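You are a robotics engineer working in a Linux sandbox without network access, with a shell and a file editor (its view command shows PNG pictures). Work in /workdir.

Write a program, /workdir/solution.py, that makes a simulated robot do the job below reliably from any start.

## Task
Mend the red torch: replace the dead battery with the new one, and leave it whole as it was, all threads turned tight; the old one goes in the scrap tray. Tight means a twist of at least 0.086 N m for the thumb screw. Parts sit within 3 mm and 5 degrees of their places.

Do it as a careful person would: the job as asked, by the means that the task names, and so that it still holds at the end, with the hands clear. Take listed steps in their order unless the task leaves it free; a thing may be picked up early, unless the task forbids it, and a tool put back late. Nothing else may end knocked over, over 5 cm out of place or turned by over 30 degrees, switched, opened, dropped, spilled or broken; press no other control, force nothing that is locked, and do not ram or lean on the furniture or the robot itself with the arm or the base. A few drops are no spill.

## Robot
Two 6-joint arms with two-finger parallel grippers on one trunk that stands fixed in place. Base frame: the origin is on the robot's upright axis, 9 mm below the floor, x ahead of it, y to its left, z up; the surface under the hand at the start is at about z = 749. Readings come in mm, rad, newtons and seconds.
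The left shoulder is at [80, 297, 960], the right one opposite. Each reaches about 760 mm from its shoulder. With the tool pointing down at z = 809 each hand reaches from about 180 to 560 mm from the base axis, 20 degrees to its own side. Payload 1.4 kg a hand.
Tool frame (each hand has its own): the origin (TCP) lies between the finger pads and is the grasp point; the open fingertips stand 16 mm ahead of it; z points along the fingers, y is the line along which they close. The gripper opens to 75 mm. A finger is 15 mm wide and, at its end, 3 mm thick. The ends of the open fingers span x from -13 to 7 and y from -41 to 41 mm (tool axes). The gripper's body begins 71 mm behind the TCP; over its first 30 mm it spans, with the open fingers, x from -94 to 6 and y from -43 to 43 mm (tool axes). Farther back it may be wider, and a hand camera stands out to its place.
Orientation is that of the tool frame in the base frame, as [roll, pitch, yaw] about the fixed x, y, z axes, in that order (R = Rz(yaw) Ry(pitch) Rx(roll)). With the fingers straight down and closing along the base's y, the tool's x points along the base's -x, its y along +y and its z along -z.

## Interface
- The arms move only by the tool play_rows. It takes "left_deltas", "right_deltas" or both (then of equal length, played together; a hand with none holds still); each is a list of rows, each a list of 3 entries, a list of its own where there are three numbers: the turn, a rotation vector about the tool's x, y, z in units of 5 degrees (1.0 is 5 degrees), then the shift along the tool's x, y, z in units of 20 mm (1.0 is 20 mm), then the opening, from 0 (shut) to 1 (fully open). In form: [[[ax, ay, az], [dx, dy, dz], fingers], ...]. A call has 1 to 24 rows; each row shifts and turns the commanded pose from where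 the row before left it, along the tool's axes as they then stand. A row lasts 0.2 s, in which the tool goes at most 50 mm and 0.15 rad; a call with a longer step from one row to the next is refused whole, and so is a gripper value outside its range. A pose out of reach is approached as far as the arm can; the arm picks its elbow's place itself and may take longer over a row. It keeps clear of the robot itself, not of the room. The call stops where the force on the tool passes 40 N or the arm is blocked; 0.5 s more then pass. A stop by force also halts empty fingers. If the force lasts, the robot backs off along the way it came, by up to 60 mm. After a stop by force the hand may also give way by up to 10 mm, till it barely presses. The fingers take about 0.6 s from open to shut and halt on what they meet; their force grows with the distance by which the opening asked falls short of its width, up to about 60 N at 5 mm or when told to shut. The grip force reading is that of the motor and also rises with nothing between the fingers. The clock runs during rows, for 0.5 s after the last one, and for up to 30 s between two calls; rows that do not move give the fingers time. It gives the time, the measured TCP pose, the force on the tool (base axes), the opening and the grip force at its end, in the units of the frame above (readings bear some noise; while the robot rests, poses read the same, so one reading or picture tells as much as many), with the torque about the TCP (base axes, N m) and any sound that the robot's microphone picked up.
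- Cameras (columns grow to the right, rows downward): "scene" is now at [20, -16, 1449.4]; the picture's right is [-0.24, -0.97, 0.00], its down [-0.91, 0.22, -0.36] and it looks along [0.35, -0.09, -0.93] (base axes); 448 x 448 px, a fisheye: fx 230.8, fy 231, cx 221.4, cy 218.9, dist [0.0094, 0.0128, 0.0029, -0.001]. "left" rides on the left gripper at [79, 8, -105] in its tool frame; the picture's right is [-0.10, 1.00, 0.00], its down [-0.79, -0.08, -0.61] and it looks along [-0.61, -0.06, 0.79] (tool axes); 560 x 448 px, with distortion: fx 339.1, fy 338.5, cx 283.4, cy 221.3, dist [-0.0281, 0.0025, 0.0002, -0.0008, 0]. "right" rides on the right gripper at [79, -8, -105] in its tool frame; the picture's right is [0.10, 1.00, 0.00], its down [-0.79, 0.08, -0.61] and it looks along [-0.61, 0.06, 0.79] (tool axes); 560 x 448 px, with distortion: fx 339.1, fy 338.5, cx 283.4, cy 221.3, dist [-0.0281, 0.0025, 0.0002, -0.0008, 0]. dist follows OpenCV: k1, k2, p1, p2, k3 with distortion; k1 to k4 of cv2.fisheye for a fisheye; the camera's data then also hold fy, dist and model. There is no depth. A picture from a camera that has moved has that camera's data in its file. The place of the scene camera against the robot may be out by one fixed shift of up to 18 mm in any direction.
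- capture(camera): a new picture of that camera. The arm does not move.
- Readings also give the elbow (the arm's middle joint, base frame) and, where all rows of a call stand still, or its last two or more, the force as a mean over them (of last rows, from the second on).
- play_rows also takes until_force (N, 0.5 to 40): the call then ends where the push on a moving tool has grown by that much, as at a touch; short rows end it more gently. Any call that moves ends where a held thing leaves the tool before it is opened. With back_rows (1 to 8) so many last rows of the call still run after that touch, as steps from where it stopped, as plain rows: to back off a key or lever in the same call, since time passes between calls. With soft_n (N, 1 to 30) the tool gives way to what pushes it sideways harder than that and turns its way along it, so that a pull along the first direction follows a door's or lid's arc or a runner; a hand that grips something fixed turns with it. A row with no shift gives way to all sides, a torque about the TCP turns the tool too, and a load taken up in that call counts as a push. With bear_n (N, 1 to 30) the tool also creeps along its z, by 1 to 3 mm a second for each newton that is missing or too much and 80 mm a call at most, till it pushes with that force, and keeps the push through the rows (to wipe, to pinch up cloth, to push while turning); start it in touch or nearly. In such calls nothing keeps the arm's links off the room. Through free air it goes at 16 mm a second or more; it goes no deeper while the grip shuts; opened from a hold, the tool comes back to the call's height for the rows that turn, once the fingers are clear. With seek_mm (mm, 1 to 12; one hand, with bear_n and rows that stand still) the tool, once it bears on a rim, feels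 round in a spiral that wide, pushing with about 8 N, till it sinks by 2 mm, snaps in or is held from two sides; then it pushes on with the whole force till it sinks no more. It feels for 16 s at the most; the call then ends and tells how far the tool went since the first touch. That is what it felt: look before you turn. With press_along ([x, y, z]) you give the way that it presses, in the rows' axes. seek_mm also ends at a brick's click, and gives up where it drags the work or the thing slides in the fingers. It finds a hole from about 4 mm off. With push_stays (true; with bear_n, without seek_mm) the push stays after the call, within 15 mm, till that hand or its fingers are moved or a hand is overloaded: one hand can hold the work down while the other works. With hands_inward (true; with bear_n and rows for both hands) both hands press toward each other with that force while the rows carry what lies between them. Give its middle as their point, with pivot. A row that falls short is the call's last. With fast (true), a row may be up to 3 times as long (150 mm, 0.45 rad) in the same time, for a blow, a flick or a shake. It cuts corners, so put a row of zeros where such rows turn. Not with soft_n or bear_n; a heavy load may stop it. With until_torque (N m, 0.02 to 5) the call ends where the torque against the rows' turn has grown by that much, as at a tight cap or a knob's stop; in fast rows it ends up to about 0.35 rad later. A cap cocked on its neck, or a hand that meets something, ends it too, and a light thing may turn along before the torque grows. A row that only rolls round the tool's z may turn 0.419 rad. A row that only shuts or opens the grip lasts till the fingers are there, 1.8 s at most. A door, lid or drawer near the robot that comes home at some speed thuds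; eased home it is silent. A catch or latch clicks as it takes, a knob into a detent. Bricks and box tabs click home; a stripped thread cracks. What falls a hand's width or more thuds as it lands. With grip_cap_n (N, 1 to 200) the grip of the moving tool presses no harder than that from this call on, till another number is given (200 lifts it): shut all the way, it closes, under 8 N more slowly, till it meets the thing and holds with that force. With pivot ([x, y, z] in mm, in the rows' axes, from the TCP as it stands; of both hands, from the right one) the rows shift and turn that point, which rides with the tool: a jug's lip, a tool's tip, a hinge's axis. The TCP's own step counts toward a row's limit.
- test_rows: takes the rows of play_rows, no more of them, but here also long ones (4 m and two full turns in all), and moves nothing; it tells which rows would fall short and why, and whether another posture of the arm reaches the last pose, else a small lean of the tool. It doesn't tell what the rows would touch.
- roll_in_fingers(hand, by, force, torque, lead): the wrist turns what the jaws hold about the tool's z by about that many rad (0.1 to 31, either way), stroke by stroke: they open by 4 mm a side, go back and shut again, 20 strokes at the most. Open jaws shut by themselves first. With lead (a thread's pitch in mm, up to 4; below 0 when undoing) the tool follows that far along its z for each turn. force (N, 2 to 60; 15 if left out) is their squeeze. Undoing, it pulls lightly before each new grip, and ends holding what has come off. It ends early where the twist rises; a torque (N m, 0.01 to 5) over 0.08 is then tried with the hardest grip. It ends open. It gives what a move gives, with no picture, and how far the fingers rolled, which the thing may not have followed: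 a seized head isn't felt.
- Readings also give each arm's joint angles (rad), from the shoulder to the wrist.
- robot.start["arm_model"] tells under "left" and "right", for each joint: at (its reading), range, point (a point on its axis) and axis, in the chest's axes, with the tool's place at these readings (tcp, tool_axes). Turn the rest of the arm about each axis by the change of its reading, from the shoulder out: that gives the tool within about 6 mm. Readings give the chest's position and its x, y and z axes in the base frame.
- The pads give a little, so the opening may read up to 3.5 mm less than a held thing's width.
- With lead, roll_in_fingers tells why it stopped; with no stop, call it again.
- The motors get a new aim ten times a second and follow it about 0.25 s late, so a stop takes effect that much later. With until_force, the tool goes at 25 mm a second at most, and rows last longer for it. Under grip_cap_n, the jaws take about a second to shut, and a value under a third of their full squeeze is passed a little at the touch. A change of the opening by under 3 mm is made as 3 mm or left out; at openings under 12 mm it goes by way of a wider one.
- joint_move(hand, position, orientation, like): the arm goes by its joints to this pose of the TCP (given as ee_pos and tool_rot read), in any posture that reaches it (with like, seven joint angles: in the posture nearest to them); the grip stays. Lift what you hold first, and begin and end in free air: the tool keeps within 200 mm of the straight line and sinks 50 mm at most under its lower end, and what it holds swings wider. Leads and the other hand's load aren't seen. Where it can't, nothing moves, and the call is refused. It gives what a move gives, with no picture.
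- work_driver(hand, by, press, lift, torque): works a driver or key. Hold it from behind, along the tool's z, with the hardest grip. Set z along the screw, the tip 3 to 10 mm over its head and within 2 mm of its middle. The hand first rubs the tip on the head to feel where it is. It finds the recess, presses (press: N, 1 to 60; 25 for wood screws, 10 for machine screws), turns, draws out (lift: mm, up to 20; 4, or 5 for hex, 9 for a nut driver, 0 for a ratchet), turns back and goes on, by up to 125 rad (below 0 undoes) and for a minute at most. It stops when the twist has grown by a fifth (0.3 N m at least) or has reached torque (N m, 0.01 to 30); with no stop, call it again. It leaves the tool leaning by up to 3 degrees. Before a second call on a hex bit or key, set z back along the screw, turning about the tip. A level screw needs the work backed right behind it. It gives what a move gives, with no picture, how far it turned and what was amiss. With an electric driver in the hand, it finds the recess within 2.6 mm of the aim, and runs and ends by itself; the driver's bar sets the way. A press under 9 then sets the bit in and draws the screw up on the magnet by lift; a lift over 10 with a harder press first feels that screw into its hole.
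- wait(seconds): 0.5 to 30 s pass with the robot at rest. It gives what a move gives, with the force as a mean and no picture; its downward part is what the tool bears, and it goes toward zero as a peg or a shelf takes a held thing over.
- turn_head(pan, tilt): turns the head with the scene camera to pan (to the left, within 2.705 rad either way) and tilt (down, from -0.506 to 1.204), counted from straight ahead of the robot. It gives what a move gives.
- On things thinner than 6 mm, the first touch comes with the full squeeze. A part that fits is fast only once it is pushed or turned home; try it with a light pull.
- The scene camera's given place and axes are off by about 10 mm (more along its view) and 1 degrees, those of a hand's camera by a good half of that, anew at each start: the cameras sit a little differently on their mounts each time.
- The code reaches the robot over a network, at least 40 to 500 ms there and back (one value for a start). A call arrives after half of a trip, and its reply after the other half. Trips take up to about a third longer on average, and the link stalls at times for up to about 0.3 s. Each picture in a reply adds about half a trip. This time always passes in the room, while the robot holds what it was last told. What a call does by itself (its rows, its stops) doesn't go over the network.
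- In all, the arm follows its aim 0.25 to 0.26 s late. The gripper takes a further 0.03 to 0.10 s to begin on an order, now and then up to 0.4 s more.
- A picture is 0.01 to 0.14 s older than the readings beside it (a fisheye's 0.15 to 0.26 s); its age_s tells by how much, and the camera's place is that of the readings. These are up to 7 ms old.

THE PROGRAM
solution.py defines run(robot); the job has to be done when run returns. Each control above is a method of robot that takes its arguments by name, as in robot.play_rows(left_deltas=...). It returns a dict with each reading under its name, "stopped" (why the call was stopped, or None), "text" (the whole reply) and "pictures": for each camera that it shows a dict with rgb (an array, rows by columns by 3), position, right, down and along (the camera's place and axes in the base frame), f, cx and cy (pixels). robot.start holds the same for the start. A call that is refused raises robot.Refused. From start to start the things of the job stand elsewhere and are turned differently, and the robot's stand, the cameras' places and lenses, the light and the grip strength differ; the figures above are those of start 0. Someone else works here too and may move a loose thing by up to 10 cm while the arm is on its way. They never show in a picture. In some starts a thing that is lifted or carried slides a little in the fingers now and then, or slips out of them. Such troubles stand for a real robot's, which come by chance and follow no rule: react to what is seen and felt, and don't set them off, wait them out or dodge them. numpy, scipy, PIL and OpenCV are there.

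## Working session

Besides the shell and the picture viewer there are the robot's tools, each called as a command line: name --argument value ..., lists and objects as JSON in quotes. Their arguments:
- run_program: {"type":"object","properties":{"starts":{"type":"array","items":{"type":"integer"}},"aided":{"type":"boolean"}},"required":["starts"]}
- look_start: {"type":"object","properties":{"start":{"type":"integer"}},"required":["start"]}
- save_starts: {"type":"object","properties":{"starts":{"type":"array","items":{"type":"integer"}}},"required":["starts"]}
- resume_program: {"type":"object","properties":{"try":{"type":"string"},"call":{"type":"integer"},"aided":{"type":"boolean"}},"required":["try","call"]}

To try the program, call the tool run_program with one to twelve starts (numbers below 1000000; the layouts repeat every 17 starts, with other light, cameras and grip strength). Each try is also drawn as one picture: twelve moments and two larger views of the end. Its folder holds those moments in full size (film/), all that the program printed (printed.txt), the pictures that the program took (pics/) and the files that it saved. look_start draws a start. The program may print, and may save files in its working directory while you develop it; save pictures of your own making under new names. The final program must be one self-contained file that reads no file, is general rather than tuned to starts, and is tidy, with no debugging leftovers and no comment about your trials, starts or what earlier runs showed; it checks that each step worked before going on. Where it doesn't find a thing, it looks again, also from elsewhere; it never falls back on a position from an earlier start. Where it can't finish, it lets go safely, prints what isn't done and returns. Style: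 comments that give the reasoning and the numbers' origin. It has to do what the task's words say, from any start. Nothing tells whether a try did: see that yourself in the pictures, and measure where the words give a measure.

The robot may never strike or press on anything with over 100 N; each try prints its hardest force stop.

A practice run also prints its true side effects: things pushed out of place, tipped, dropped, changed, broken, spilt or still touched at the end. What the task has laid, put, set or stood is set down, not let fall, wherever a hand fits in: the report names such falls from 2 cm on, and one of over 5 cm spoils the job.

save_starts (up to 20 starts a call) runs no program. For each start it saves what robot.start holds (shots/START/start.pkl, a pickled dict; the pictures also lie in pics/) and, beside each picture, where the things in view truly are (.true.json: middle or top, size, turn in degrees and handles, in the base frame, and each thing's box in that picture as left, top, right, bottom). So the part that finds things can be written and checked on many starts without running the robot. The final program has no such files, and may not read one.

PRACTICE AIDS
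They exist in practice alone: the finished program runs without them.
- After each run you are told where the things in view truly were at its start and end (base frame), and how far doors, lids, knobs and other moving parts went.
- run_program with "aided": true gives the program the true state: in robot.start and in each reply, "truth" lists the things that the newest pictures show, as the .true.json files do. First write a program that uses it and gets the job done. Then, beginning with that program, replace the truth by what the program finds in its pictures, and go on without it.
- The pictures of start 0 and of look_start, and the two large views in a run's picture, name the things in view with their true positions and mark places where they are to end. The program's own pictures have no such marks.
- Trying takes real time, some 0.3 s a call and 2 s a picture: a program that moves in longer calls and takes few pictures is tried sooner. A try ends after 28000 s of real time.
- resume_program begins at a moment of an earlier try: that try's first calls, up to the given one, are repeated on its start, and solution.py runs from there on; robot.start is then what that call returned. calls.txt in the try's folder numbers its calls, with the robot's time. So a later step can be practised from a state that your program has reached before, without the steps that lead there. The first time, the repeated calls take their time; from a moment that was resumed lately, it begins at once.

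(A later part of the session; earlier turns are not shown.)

View /workdir/dev/m.png

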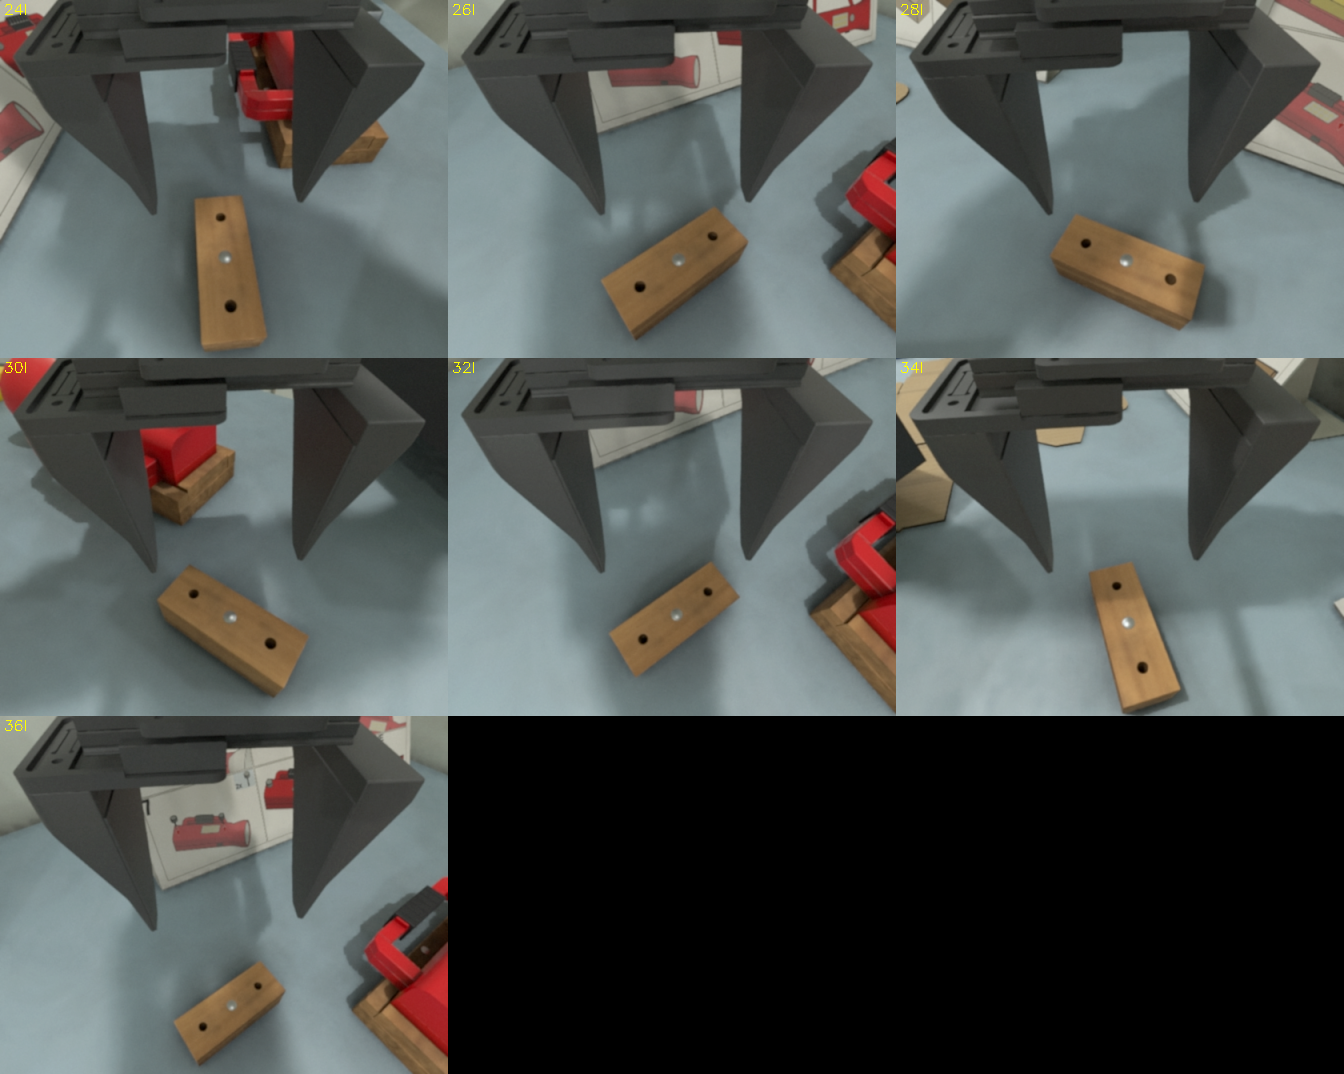

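```bash
cd /workdir && wc -l src/*.py dev/*.py && cat src/10_geometry.py src/15_kinematics.py src/20_shapes.py src/25_models.py
```

```text
    98 src/10_geometry.py
    66 src/15_kinematics.py
   102 src/20_shapes.py
   141 src/25_models.py
   297 src/30_pictures.py
   166 src/40_belief.py
   210 src/50_arms.py
   156 src/55_seeing.py
   105 src/60_planning.py
    86 src/70_handling.py
    74 src/80_screws.py
    93 src/85_opening.py
   113 dev/ba.py
    14 dev/build.py
    29 dev/cal.py
    21 dev/cal2.py
    29 dev/cal3.py
    14 dev/cmdchk.py
    21 dev/creep.py
    13 dev/det.py
    22 dev/f0.py
    42 dev/fit_grip.py
    43 dev/fit_in.py
    20 dev/fit_torch.py
    23 dev/fit_tray.py
    15 dev/grid.py
    14 dev/hand.py
     9 dev/hand2.py
    77 dev/hooks.py
    32 dev/kin0.py
     7 dev/kin1.py
    40 dev/kin2.py
    15 dev/lag.py
    42 dev/lib.py
    38 dev/lib0.py
    72 dev/lib1.py
    15 dev/list.py
    38 dev/models.py
    17 dev/mont.py
    24 dev/ortho.py
    21 dev/ov0.py
    13 dev/pics.py
    14 dev/reach.py
    10 dev/scr.py
    17 dev/stiff.py
    12 dev/t.py
     7 dev/txt.py
     4 dev/x.py
    50 dev/x0.py
    13 dev/x_cal.py
    15 dev/x_open.py
  2629 total
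import functools
import itertools
from typing import NamedTuple

import cv2
import numpy as np
from scipy.spatial import ConvexHull
from scipy.spatial.transform import Rotation

# ---------------------------------------------------------------------------------------------
# Poses are 4 x 4 matrices, lengths are mm, angles are degrees unless a name says otherwise.
# ---------------------------------------------------------------------------------------------

DEG = np.pi / 180
UP = np.array([0.0, 0.0, 1.0])


def shift(x=0.0, y=0.0, z=0.0):
    T = np.eye(4)
    T[:3, 3] = x, y, z
    return T


def turn(axis, degrees):
    i, j = {"x": (1, 2), "y": (2, 0), "z": (0, 1)}[axis]
    T = np.eye(4)
    T[i, i] = T[j, j] = np.cos(degrees * DEG)
    T[j, i] = np.sin(degrees * DEG)
    T[i, j] = -T[j, i]
    return T


def inv(T):
    out = np.eye(4)
    out[:3, :3] = T[:3, :3].T
    out[:3, 3] = -T[:3, :3].T @ T[:3, 3]
    return out


def from_vector(v):
    """The pose of six numbers: a shift in mm and a rotation vector in degrees."""
    T = shift(*v[:3])
    T[:3, :3] = cv2.Rodrigues(np.asarray(v[3:6], float) * DEG)[0]
    return T


def to_vector(T):
    return np.r_[T[:3, 3], Rotation.from_matrix(T[:3, :3]).as_rotvec() / DEG]


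def apply(T, points):
    return np.asarray(points, float) @ T[:3, :3].T + T[:3, 3]


def between(A, B, share):
    """A pose on the straight way from A to B."""
    T = A @ from_vector(np.r_[0, 0, 0, to_vector(inv(A) @ B)[3:] * share])
    T[:3, 3] += (B[:3, 3] - A[:3, 3]) * share
    return T


def line(A, B, mm, degrees):
    """The straight way from A to B in steps no longer than given."""
    v = to_vector(inv(A) @ B)
    n = int(max(norm(v[:3]) / mm, norm(v[3:]) / degrees)) + 1
    return [between(A, B, (k + 1) / n) for k in range(n)]


def raised(T, height):
    return shift(0, 0, height) @ T


def bearing(v):
    return np.arctan2(v[1], v[0]) / DEG


def yaw_of(T):
    return bearing(T[:, 0])


def lean_of(T):
    return np.arccos(np.clip(T[2, 2], -1, 1)) / DEG


def wrap(degrees):
    return (degrees + 180) % 360 - 180


def norm(v):
    return np.linalg.norm(v, axis=-1)


def unit(v):
    return v / (norm(v)[..., None] + 1e-12)


def ramp(v, zero, one):
    return np.clip((v - zero) / (one - zero), 0, 1)
# ---------------------------------------------------------------------------------------------
# Arm kinematics. Link lengths and joint ranges are those of robot.start["arm_model"].
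# ---------------------------------------------------------------------------------------------

SIDE = {"left": 1, "right": -1}
WRIST = np.array([-44.0, 0.0, -166.33])  # where the last two axes meet, in the tool frame
UPPER_ARM, FOREARM, FOREARM_BEND = 264.0, np.hypot(245, 60), np.arctan2(60, 245) / DEG
JOINT_LOW = np.array([-148, -88, FOREARM_BEND + 3, -88, 2, -118])
JOINT_HIGH = np.array([173, 118, 150, 88, 178, 118])  # the elbow stops before the hand meets the shoulder
STIFFNESS = np.array([80, 80, 80, 10, 10, 10]) * DEG  # N m per degree, measured under known loads
FRICTION = np.array([0.1, 0.27, 0.15, 0.12, 0.16, 0.17])  # degrees by which a joint stops short
FULL_OPENING = 75.0
TIP = 16.0  # the fingertips stand this far ahead of the TCP


def shoulder(hand):
    return np.array([60.0, 300.0 * SIDE[hand], 960.0])


def pointing(yaw, pitch=0.0, roll=0.0):
    """The tool pointing down, its camera looking toward 'yaw', the fingers swung that way by 'pitch'."""
    return turn("z", yaw) @ turn("y", -pitch) @ turn("x", roll) @ turn("y", 180)


def forward(hand, q):
    """The tool pose at joint angles q, and a point on each joint's axis and its direction."""
    s = SIDE[hand]
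    chain = ((shoulder(hand), "z", -s, 0), ((20, 0, 0), "y", 1, 0), ((0, 0, UPPER_ARM), "y", 1, 90),
             ((245, 0, 60), "y", 1, 90), ((0, 0, -74), "x", s, 90), ((0, 0, 0), "z", s, 0))
    T, points, axes = np.eye(4), [], []
    for (link, axis, sign, zero), angle in zip(chain, q):
        T = T @ shift(*link) @ turn(axis, sign * (angle - zero))
        points.append(T[:3, 3])
        axes.append(sign * T[:3, "xyz".index(axis)])
    return T @ shift(*WRIST) @ turn("y", 180), np.array(points), np.array(axes)


def inverse(hand, T, least_bend=0.0):
    """Joint angles for one tool pose or many, and the mm by which the arm could stretch further.
    Where that is below 0, the angles bring the wrist as near as it gets."""
    s, R = SIDE[hand], T[..., :3, :3]
    x, y, z = np.moveaxis(R @ WRIST + T[..., :3, 3] - shoulder(hand), -1, 0)
    azimuth = np.arctan2(y, x)
    cos, sin = np.cos(azimuth)[..., None], np.sin(azimuth)[..., None]
    ahead, aside = cos * R[..., 0, :] + sin * R[..., 1, :], cos * R[..., 1, :] - sin * R[..., 0, :]
    pitch = np.arctan2(-ahead[..., 2], -R[..., 2, 2])
    swing, roll = np.arcsin(np.clip(aside[..., 2], -1, 1)), np.arctan2(-aside[..., 0], aside[..., 1])
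    out, up = np.hypot(x, y) - 20 + 74 * np.sin(pitch), z + 74 * np.cos(pitch)
    c = (out ** 2 + up ** 2 - UPPER_ARM ** 2 - FOREARM ** 2) / (2 * UPPER_ARM * FOREARM)
    bend = np.arccos(np.clip(c, -1, np.cos(least_bend * DEG)))
    q1 = (np.arctan2(out, up) - np.arctan2(FOREARM * np.sin(bend), UPPER_ARM + FOREARM * np.cos(bend))) / DEG
    q2 = bend / DEG + FOREARM_BEND
    q = [-s * azimuth / DEG, q1, q2, pitch / DEG + 180 - q1 - q2, 90 + s * swing / DEG, s * roll / DEG]
    return np.stack(q, -1), (UPPER_ARM + FOREARM) * np.cos(least_bend * DEG / 2) - np.hypot(out, up)


def jacobian(hand, q):
    """The TCP's shift and turn for one degree of each joint."""
    T, points, axes = forward(hand, q)
    return np.c_[np.cross(axes, T[:3, 3] - points) * DEG, axes].T


def torques(hand, q, point):
    """The joints' torques in N m for each newton that acts on a point of the tool."""
    T, points, axes = forward(hand, q)
    return np.cross(axes, apply(T, point) - points) / 1000
# ---------------------------------------------------------------------------------------------
# Shapes: every thing is a union of coloured convex solids, so its outline can be predicted
# for any camera and fitted to the edges of a picture.
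# ---------------------------------------------------------------------------------------------

ANY, RED, DARK, PALE, METAL, YELLOW, WOOD, SHADE, UNSURE = range(9)


class Solid:
    """The convex hull of some points. 'outline' and 'creases' weigh its two kinds of edge in a
    fit; with both at 0 it only hides what lies behind it."""

    def __init__(self, points, colour, outline=1.0, creases=0.0):
        self.points = np.asarray(points, float)
        self.colour, self.outline, self.creases = colour, outline, creases


def box(xs, ys, zs, *style):
    return Solid(list(itertools.product(xs, ys, zs)), *style)


def ring(radius, corners=24):
    a = (np.arange(corners) + 0.5) * 2 * np.pi / corners
    # The corners stand out a little, so that the polygon straddles the circle.
    return radius * (1 + (np.pi / corners) ** 2 / 3) * np.c_[np.cos(a), np.sin(a)]


def post(x, y, radius, zs, *style, corners=24):
    return Solid([(x + u, y + v, z) for z in zs for u, v in ring(radius, corners)], *style)


def prism(outline, zs, *style):
    return Solid([(x, y, z) for z in zs for x, y in outline], *style)


class Shape:
    def __init__(self, solids):
        self.solids = solids
        self.points = np.vstack([s.points for s in solids])
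        planes, edges, self.first = [], [], []
        point_count = 0
        for k, solid in enumerate(solids):
            hull = ConvexHull(solid.points)
            # The hull comes in triangles; those in one plane make one face.
            equations = hull.equations * [1, 1, 1, 0.01]
            same = norm(equations[:, None] - equations[None]) < 1e-4
            kept, face = np.unique(same.argmax(1), return_inverse=True)
            face = face + len(planes)
            self.first.append(len(planes))
            planes.extend(hull.equations[kept])
            for a, (corners, neighbours) in enumerate(zip(hull.simplices, hull.neighbors)):
                for c, b in enumerate(neighbours):
                    if face[a] < face[b]:
                        edges.append((*(np.delete(corners, c) + point_count), face[a], face[b], k))
            point_count += len(solid.points)
        self.planes, self.edges = np.array(planes), np.array(edges)
        self.first.append(len(planes))
        self.colour, self.outline, self.creases = (
            np.array([getattr(s, key) for s in solids]) for key in ("colour", "outline", "creases"))
        self.middle = np.array([(s.points.min(0) + s.points.max(0)) / 2 for s in solids])
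        self.radius = np.array([norm(s.points - m).max() for s, m in zip(solids, self.middle)])
        # Points about 10 mm apart on its edges, for keeping it clear of other things.
        ends = self.points[self.edges[:, :2]]
        skin = np.vstack([np.linspace(a, b, int(norm(a - b) / 10) + 2) for a, b in ends])
        self.skin = skin[np.unique(np.floor(skin / 7), axis=0, return_index=True)[1]]

    def gap(self, points):
        """The distance to the nearest of the points: 40 at most, less near corners, below 0 inside."""
        outside = np.maximum(self.points.min(0) - points, points - self.points.max(0)).max(1)
        heights = points[outside < 40] @ self.planes[:, :3].T + self.planes[:, 3]
        return np.maximum.reduceat(heights, self.first[:-1], axis=1).min(initial=40)

    def cast(self, origin, rays):
        """Distance, colour and face normal where each unit ray first meets the shape."""
        distance = np.full(len(rays), np.inf)
        colour = np.full(len(rays), ANY)
        normal = np.zeros((len(rays), 3))
        to_middle = self.middle - origin
        near = norm(to_middle) ** 2 - (rays @ to_middle.T) ** 2 < self.radius ** 2
        for k in np.flatnonzero(near.any(0)):
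            which = np.flatnonzero(near[:, k])
            planes = self.planes[self.first[k]:self.first[k + 1]]
            slope = rays[which] @ planes[:, :3].T + 1e-12
            t = -(planes[:, :3] @ origin + planes[:, 3]) / slope
            entries = np.where(slope < 0, t, -np.inf)
            enter, leave = entries.max(1), np.where(slope > 0, t, np.inf).min(1)
            hit = (enter < leave) & (enter > 0) & (enter < distance[which])
            distance[which[hit]], colour[which[hit]] = enter[hit], self.colour[k]
            normal[which[hit]] = planes[entries[hit].argmax(1), :3]
        return distance, colour, normal


def cast(scene, rays):
    """Shape.cast for a list of (shape, its pose in the camera frame)."""
    distance = np.full(len(rays), np.inf)
    colour = np.full(len(rays), ANY)
    normal = np.zeros((len(rays), 3))
    for shape, T in scene:
        d, c, n = shape.cast(inv(T)[:3, 3], rays @ T[:3, :3])
        nearer = d < distance
        distance[nearer], colour[nearer], normal[nearer] = d[nearer], c[nearer], n[nearer] @ T[:3, :3].T
    return distance, colour, normal
# ---------------------------------------------------------------------------------------------
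# The gripper and the things of the job. Dimensions were measured from many-view pictures.
# ---------------------------------------------------------------------------------------------

BOTH = np.array([-1.0, 1.0])


def camera_mount(hand):
    """The stated place of a hand camera in its tool frame."""
    s = SIDE[hand]
    right, along = unit(np.array([-0.0978 * s, 0.9952, 0])), unit(np.array([-0.6091, -0.0598 * s, 0.7908]))
    T = shift(79.26, 7.03, -103.7) if hand == "left" else shift(79.62, -7.62, -104.95)
    T[:3, :3] = Rotation.from_matrix(np.c_[right, np.cross(along, right), along]).as_matrix()
    return T


def finger(with_rack):
    """One finger, its pad at y = 0 and its back toward +y. One of the two carries a rack on
    the camera's side."""
    kink = [(5.8, 0.33, -9.4), (-33.2, 0.9, -16.1), (-33.2, 5.9, -16.1), (6.87, 7.03, -12.4)]
    tip = [(x, y + t, z) for x, y, z in ((5.8, 0, 16), (-4.95, 0, 16), (-15.3, -0.2, 4)) for t in (0, 2.78)]
    back = [(6.7, 22.73, -50.1), (4.7, 24.43, -60.7)] if with_rack else [(6.8, 24.62, -54.3), (6.9, 24.54, -62.4)]
    out = [Solid(tip + kink, DARK), Solid(kink + back + [(5.8, 1, -61), (-75, 3.5, -63), (-75, 23.5, -63)], DARK)]
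    if with_rack:
        out += [box((1.57, 7.95), (-33, 22), (-64.82, -72), DARK), box((-20, 9), (-36.5, 26), (-66, -80), UNSURE, 0)]
    return out


@functools.lru_cache(maxsize=None)
def gripper(hand, opening, with_edges):
    solids = [box((-94, 0.18), 42.6 * BOTH, (-71.03, -110), DARK)]
    for s in (1, -1):
        solids += [Solid((f.points + [0, opening / 2 + 0.41, 0]) * [1, s, 1], f.colour, f.outline)
                   for f in finger(s == SIDE[hand])]
    if not with_edges:
        solids = [Solid(f.points + 0.5 * np.sign(f.points - f.points.mean(0)), UNSURE, 0) for f in solids]
    return Shape(solids)


@functools.lru_cache(maxsize=None)
def hand_points(hand, opening):
    """Points on the whole hand, from the fingertips to the wrist, for keeping it clear of things."""
    points = []
    for z in (16, 10, 4, -4, -12, -22, -34, -44, -52, -65):
        back, thickness = np.interp(z, (-52, -35, -16, 16), (-94, -55, -33, -5)), np.interp(z, (-50, -12, 4), (24, 7, 3))
        points += [(x, s * (opening / 2 + y), z) for x in np.linspace(back, 6, int(2 - back / 25))
                   for y in (0, thickness) for s in BOTH]
    points += itertools.product(np.linspace(-94, 6, 5), np.linspace(-43, 43, 4), (-71, -95))
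    points += [(u - 44, v, z) for u, v in ring(30, 8) for z in (-130, -165, -200)]
    points += [(x, 0, -120) for x in (5, 30, 55)]  # the camera's rod, then its housing
    return np.vstack([points, apply(camera_mount(hand), box(11 * BOTH, 11 * BOTH, (-30, -4), DARK).points)])


# Middle and radius of balls round wrist, camera, gripper and fingers. They keep ahead of the
# robot's chest (base frame) and short of the wall at the bench's end (cradle's frame).
HAND_BALLS = np.array([(*WRIST, 62), (85, 0, -125, 36), (-50, 0, -80, 58), (0, 0, -10, 50)])
CHEST_X, WALL_X = 148, 352
HAND_ROOM = Shape([box((-110, 110), 70 * BOTH, (-280, 20), DARK)])  # in the tool frame

# The torch's frame lies in the plane where its two halves meet, on its axis and half way along
# it: x toward the lens, y toward the handle, z up.
SPLIT = 39.9  # the height of that plane over the table


def arch(x, half_width, height, corner):
    a = np.linspace(0, np.pi / 2, 7)
    return [(x, s * (half_width - corner + corner * np.cos(t)), height - corner + corner * np.sin(t))
            for s in BOTH for t in a] + [(x, s * half_width, 0) for s in BOTH]


def half_case():
    arches = [arch(-114, 27.9, 27.7, 11.7), arch(49.6, 27.9, 27.7, 11.7), arch(66.4, 31.1, 31.1, 31.1),
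              arch(98.5, 38.6, 38.6, 38.6), arch(113.5, 38.8, 38.8, 38.8)]
    handle = ([(-100.5, 24), (-88.2, 24), (-86.1, 56), (-88.1, 67.6), (-98.5, 62.5)],
              [(-88.1, 56), (18.2, 56), (18.2, 67.6), (-88.1, 67.6)],
              [(33.3, 24), (48.7, 24), (24.3, 64.5), (18.2, 67.6), (13.8, 56)])
    return ([Solid(a + b, RED) for a, b in zip(arches, arches[1:])]
            + [prism(outline, (1.5, 9.2), RED) for outline in handle])


def battery_shape(colour, *extra):
    return Shape([box((-45.6, 33), 21.8 * BOTH, (0, 28.5), colour, 1, 1), box((33, 45.6), 21.8 * BOTH, (0, 28.5), DARK),
                  *extra])


COVER = Shape(half_case() + [box((-32.3, 24.3), 15.2 * BOTH, (26.7, 27.8), PALE)]  # the window
              + [box(-36 + s * np.array([26.5, 29]), (56, 68), (0, 13), RED, 0) for s in BOTH])
BODY = Shape([Solid(s.points * [1, 1, -1], RED) for s in half_case()] + [
    box((16, 36), (-30, -20), (-12, -3), UNSURE, 0),  # the switch
    Solid([(x, u, v) for x, r in ((60, 17), (80, 29), (100, 36), (114, 37)) for u, v in ring(r, 12)],
          UNSURE, 0),  # the reflector mirrors whatever is near
    box((-95.3, -81), 14 * BOTH, (-1, 12.5), RED, 0),  # the keeper's pillar and its two cheeks
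    box((-95.3, -81), (11.5, 14), (12, 16.5), UNSURE, 0), box((-95.3, -81), (-11.5, -14), (12, 16.5), UNSURE, 0),
    box((14.3, 26.9), 21.2 * BOTH, (-1, 12.4), RED, 1, 1),  # the bulkhead with its white + and -
    box((17.1, 24.3), (16.3, 18.4), (12, 12.6), PALE), box((19.6, 21.7), (13.8, 21), (12, 12.6), PALE),
    box((17.3, 23.9), (-16.3, -13), (12, 12.6), PALE)])
CRADLE = Shape([box((-125.9, 44), 40.7 * BOTH, (0, 15.9), WOOD, 1, 1),
                box((-125.9, -114.4), 29.5 * BOTH, (15.9, 28.9), WOOD, 1, 1)]
               + [box(xs, (29.5 * s, 40.7 * s), (15.9, 28.9), WOOD, 1, 1)
                  for s in BOTH for xs in ((-125.9, -83.8), (5.9, 44))])
SCREW = Shape([post(0, 0, 8.85, (36, 45), METAL, 1, 0.5), post(0, 0, 2, (0, 36), METAL, corners=12)])
CLIP = Shape([box(25.85 * BOTH, 8.85 * BOTH, (0, 21), DARK, 1, 0.5)])
LAMP = Shape([box(26.5 * BOTH, 17 * BOTH, (0, 8.2), PALE, 1, 1)]
             + [post(20.5, 10 * s, 2.13, (7, 8.3), SHADE, 2, corners=16) for s in BOTH])
KEEPER = Shape([box(18.1 * BOTH, 11 * BOTH, (0, 9.2), DARK, 1, 0.5), post(-11.3, 0, 2.8, (8, 9.3), UNSURE, 0, corners=12)])
BATTERY = battery_shape(YELLOW)
DEAD_BATTERY = battery_shape(DARK, box((26, 47), (0, 23), (24, 31), UNSURE, 0))  # a crust on one terminal
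TRAY = Shape([prism([(u + 59 * np.sign(u), v + 36.5 * np.sign(v)) for u, v in ring(7, 16)], (0, 24.6), METAL, 1, 1)])


def placed(shape, T):
    return [Solid(apply(T, s.points), s.colour, s.outline, s.creases) for s in shape.solids]


SCREWS = {"front screw": shift(40, 0, -4.7), "rear screw": shift(-102, 0, -4.7)}  # their tips when tight
CLIP_SEAT = shift(-36, 62, -8)
WHOLE_TORCH = Shape(CRADLE.solids + [solid for shape, T in ((BODY, shift()), (COVER, shift()), (CLIP, CLIP_SEAT),
                                                           *((SCREW, T) for T in SCREWS.values()))
                                     for solid in placed(shape, shift(0, 0, SPLIT) @ T)])


class Part(NamedTuple):
    """A part's frame lies in the middle of its foot. The jaws close along its y."""
    shape: Shape
    seat: np.ndarray  # its place in the torch's frame
    width: float
    weight: float  # N
    squeeze: float  # N
    grip: tuple  # x and z of the fingertips, chosen so that they clear the torch at the seat
    parking: tuple  # about where it waits on the bench
    offsets: tuple = (0,)  # how far short of 'grip' a stretched arm may take it


BATTERY_SEAT = shift(-34.2, 0, -17.1)
PARTS = {
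    "cover": Part(COVER, shift(), 55.8, 2.5, 30, (0, 5), (-180, -150)),
    "lamp": Part(LAMP, shift(-0.2, 0, 12.7), 33.8, 0.2, 30, (8, 2.5), (-195, 30)),
    "keeper": Part(KEEPER, shift(-77.6, 0, 13.2), 21.6, 0.1, 40, (5, 2.5), (-195, -30)),
    "dead battery": Part(DEAD_BATTERY, BATTERY_SEAT, 43.6, 3.5, 50, (0, 19), (30, -140), (0, 12, 24, 33)),
    "new battery": Part(BATTERY, BATTERY_SEAT, 43.6, 3.5, 50, (0, 19), (30, -140), (0, 12, 24, 33)),
}
```

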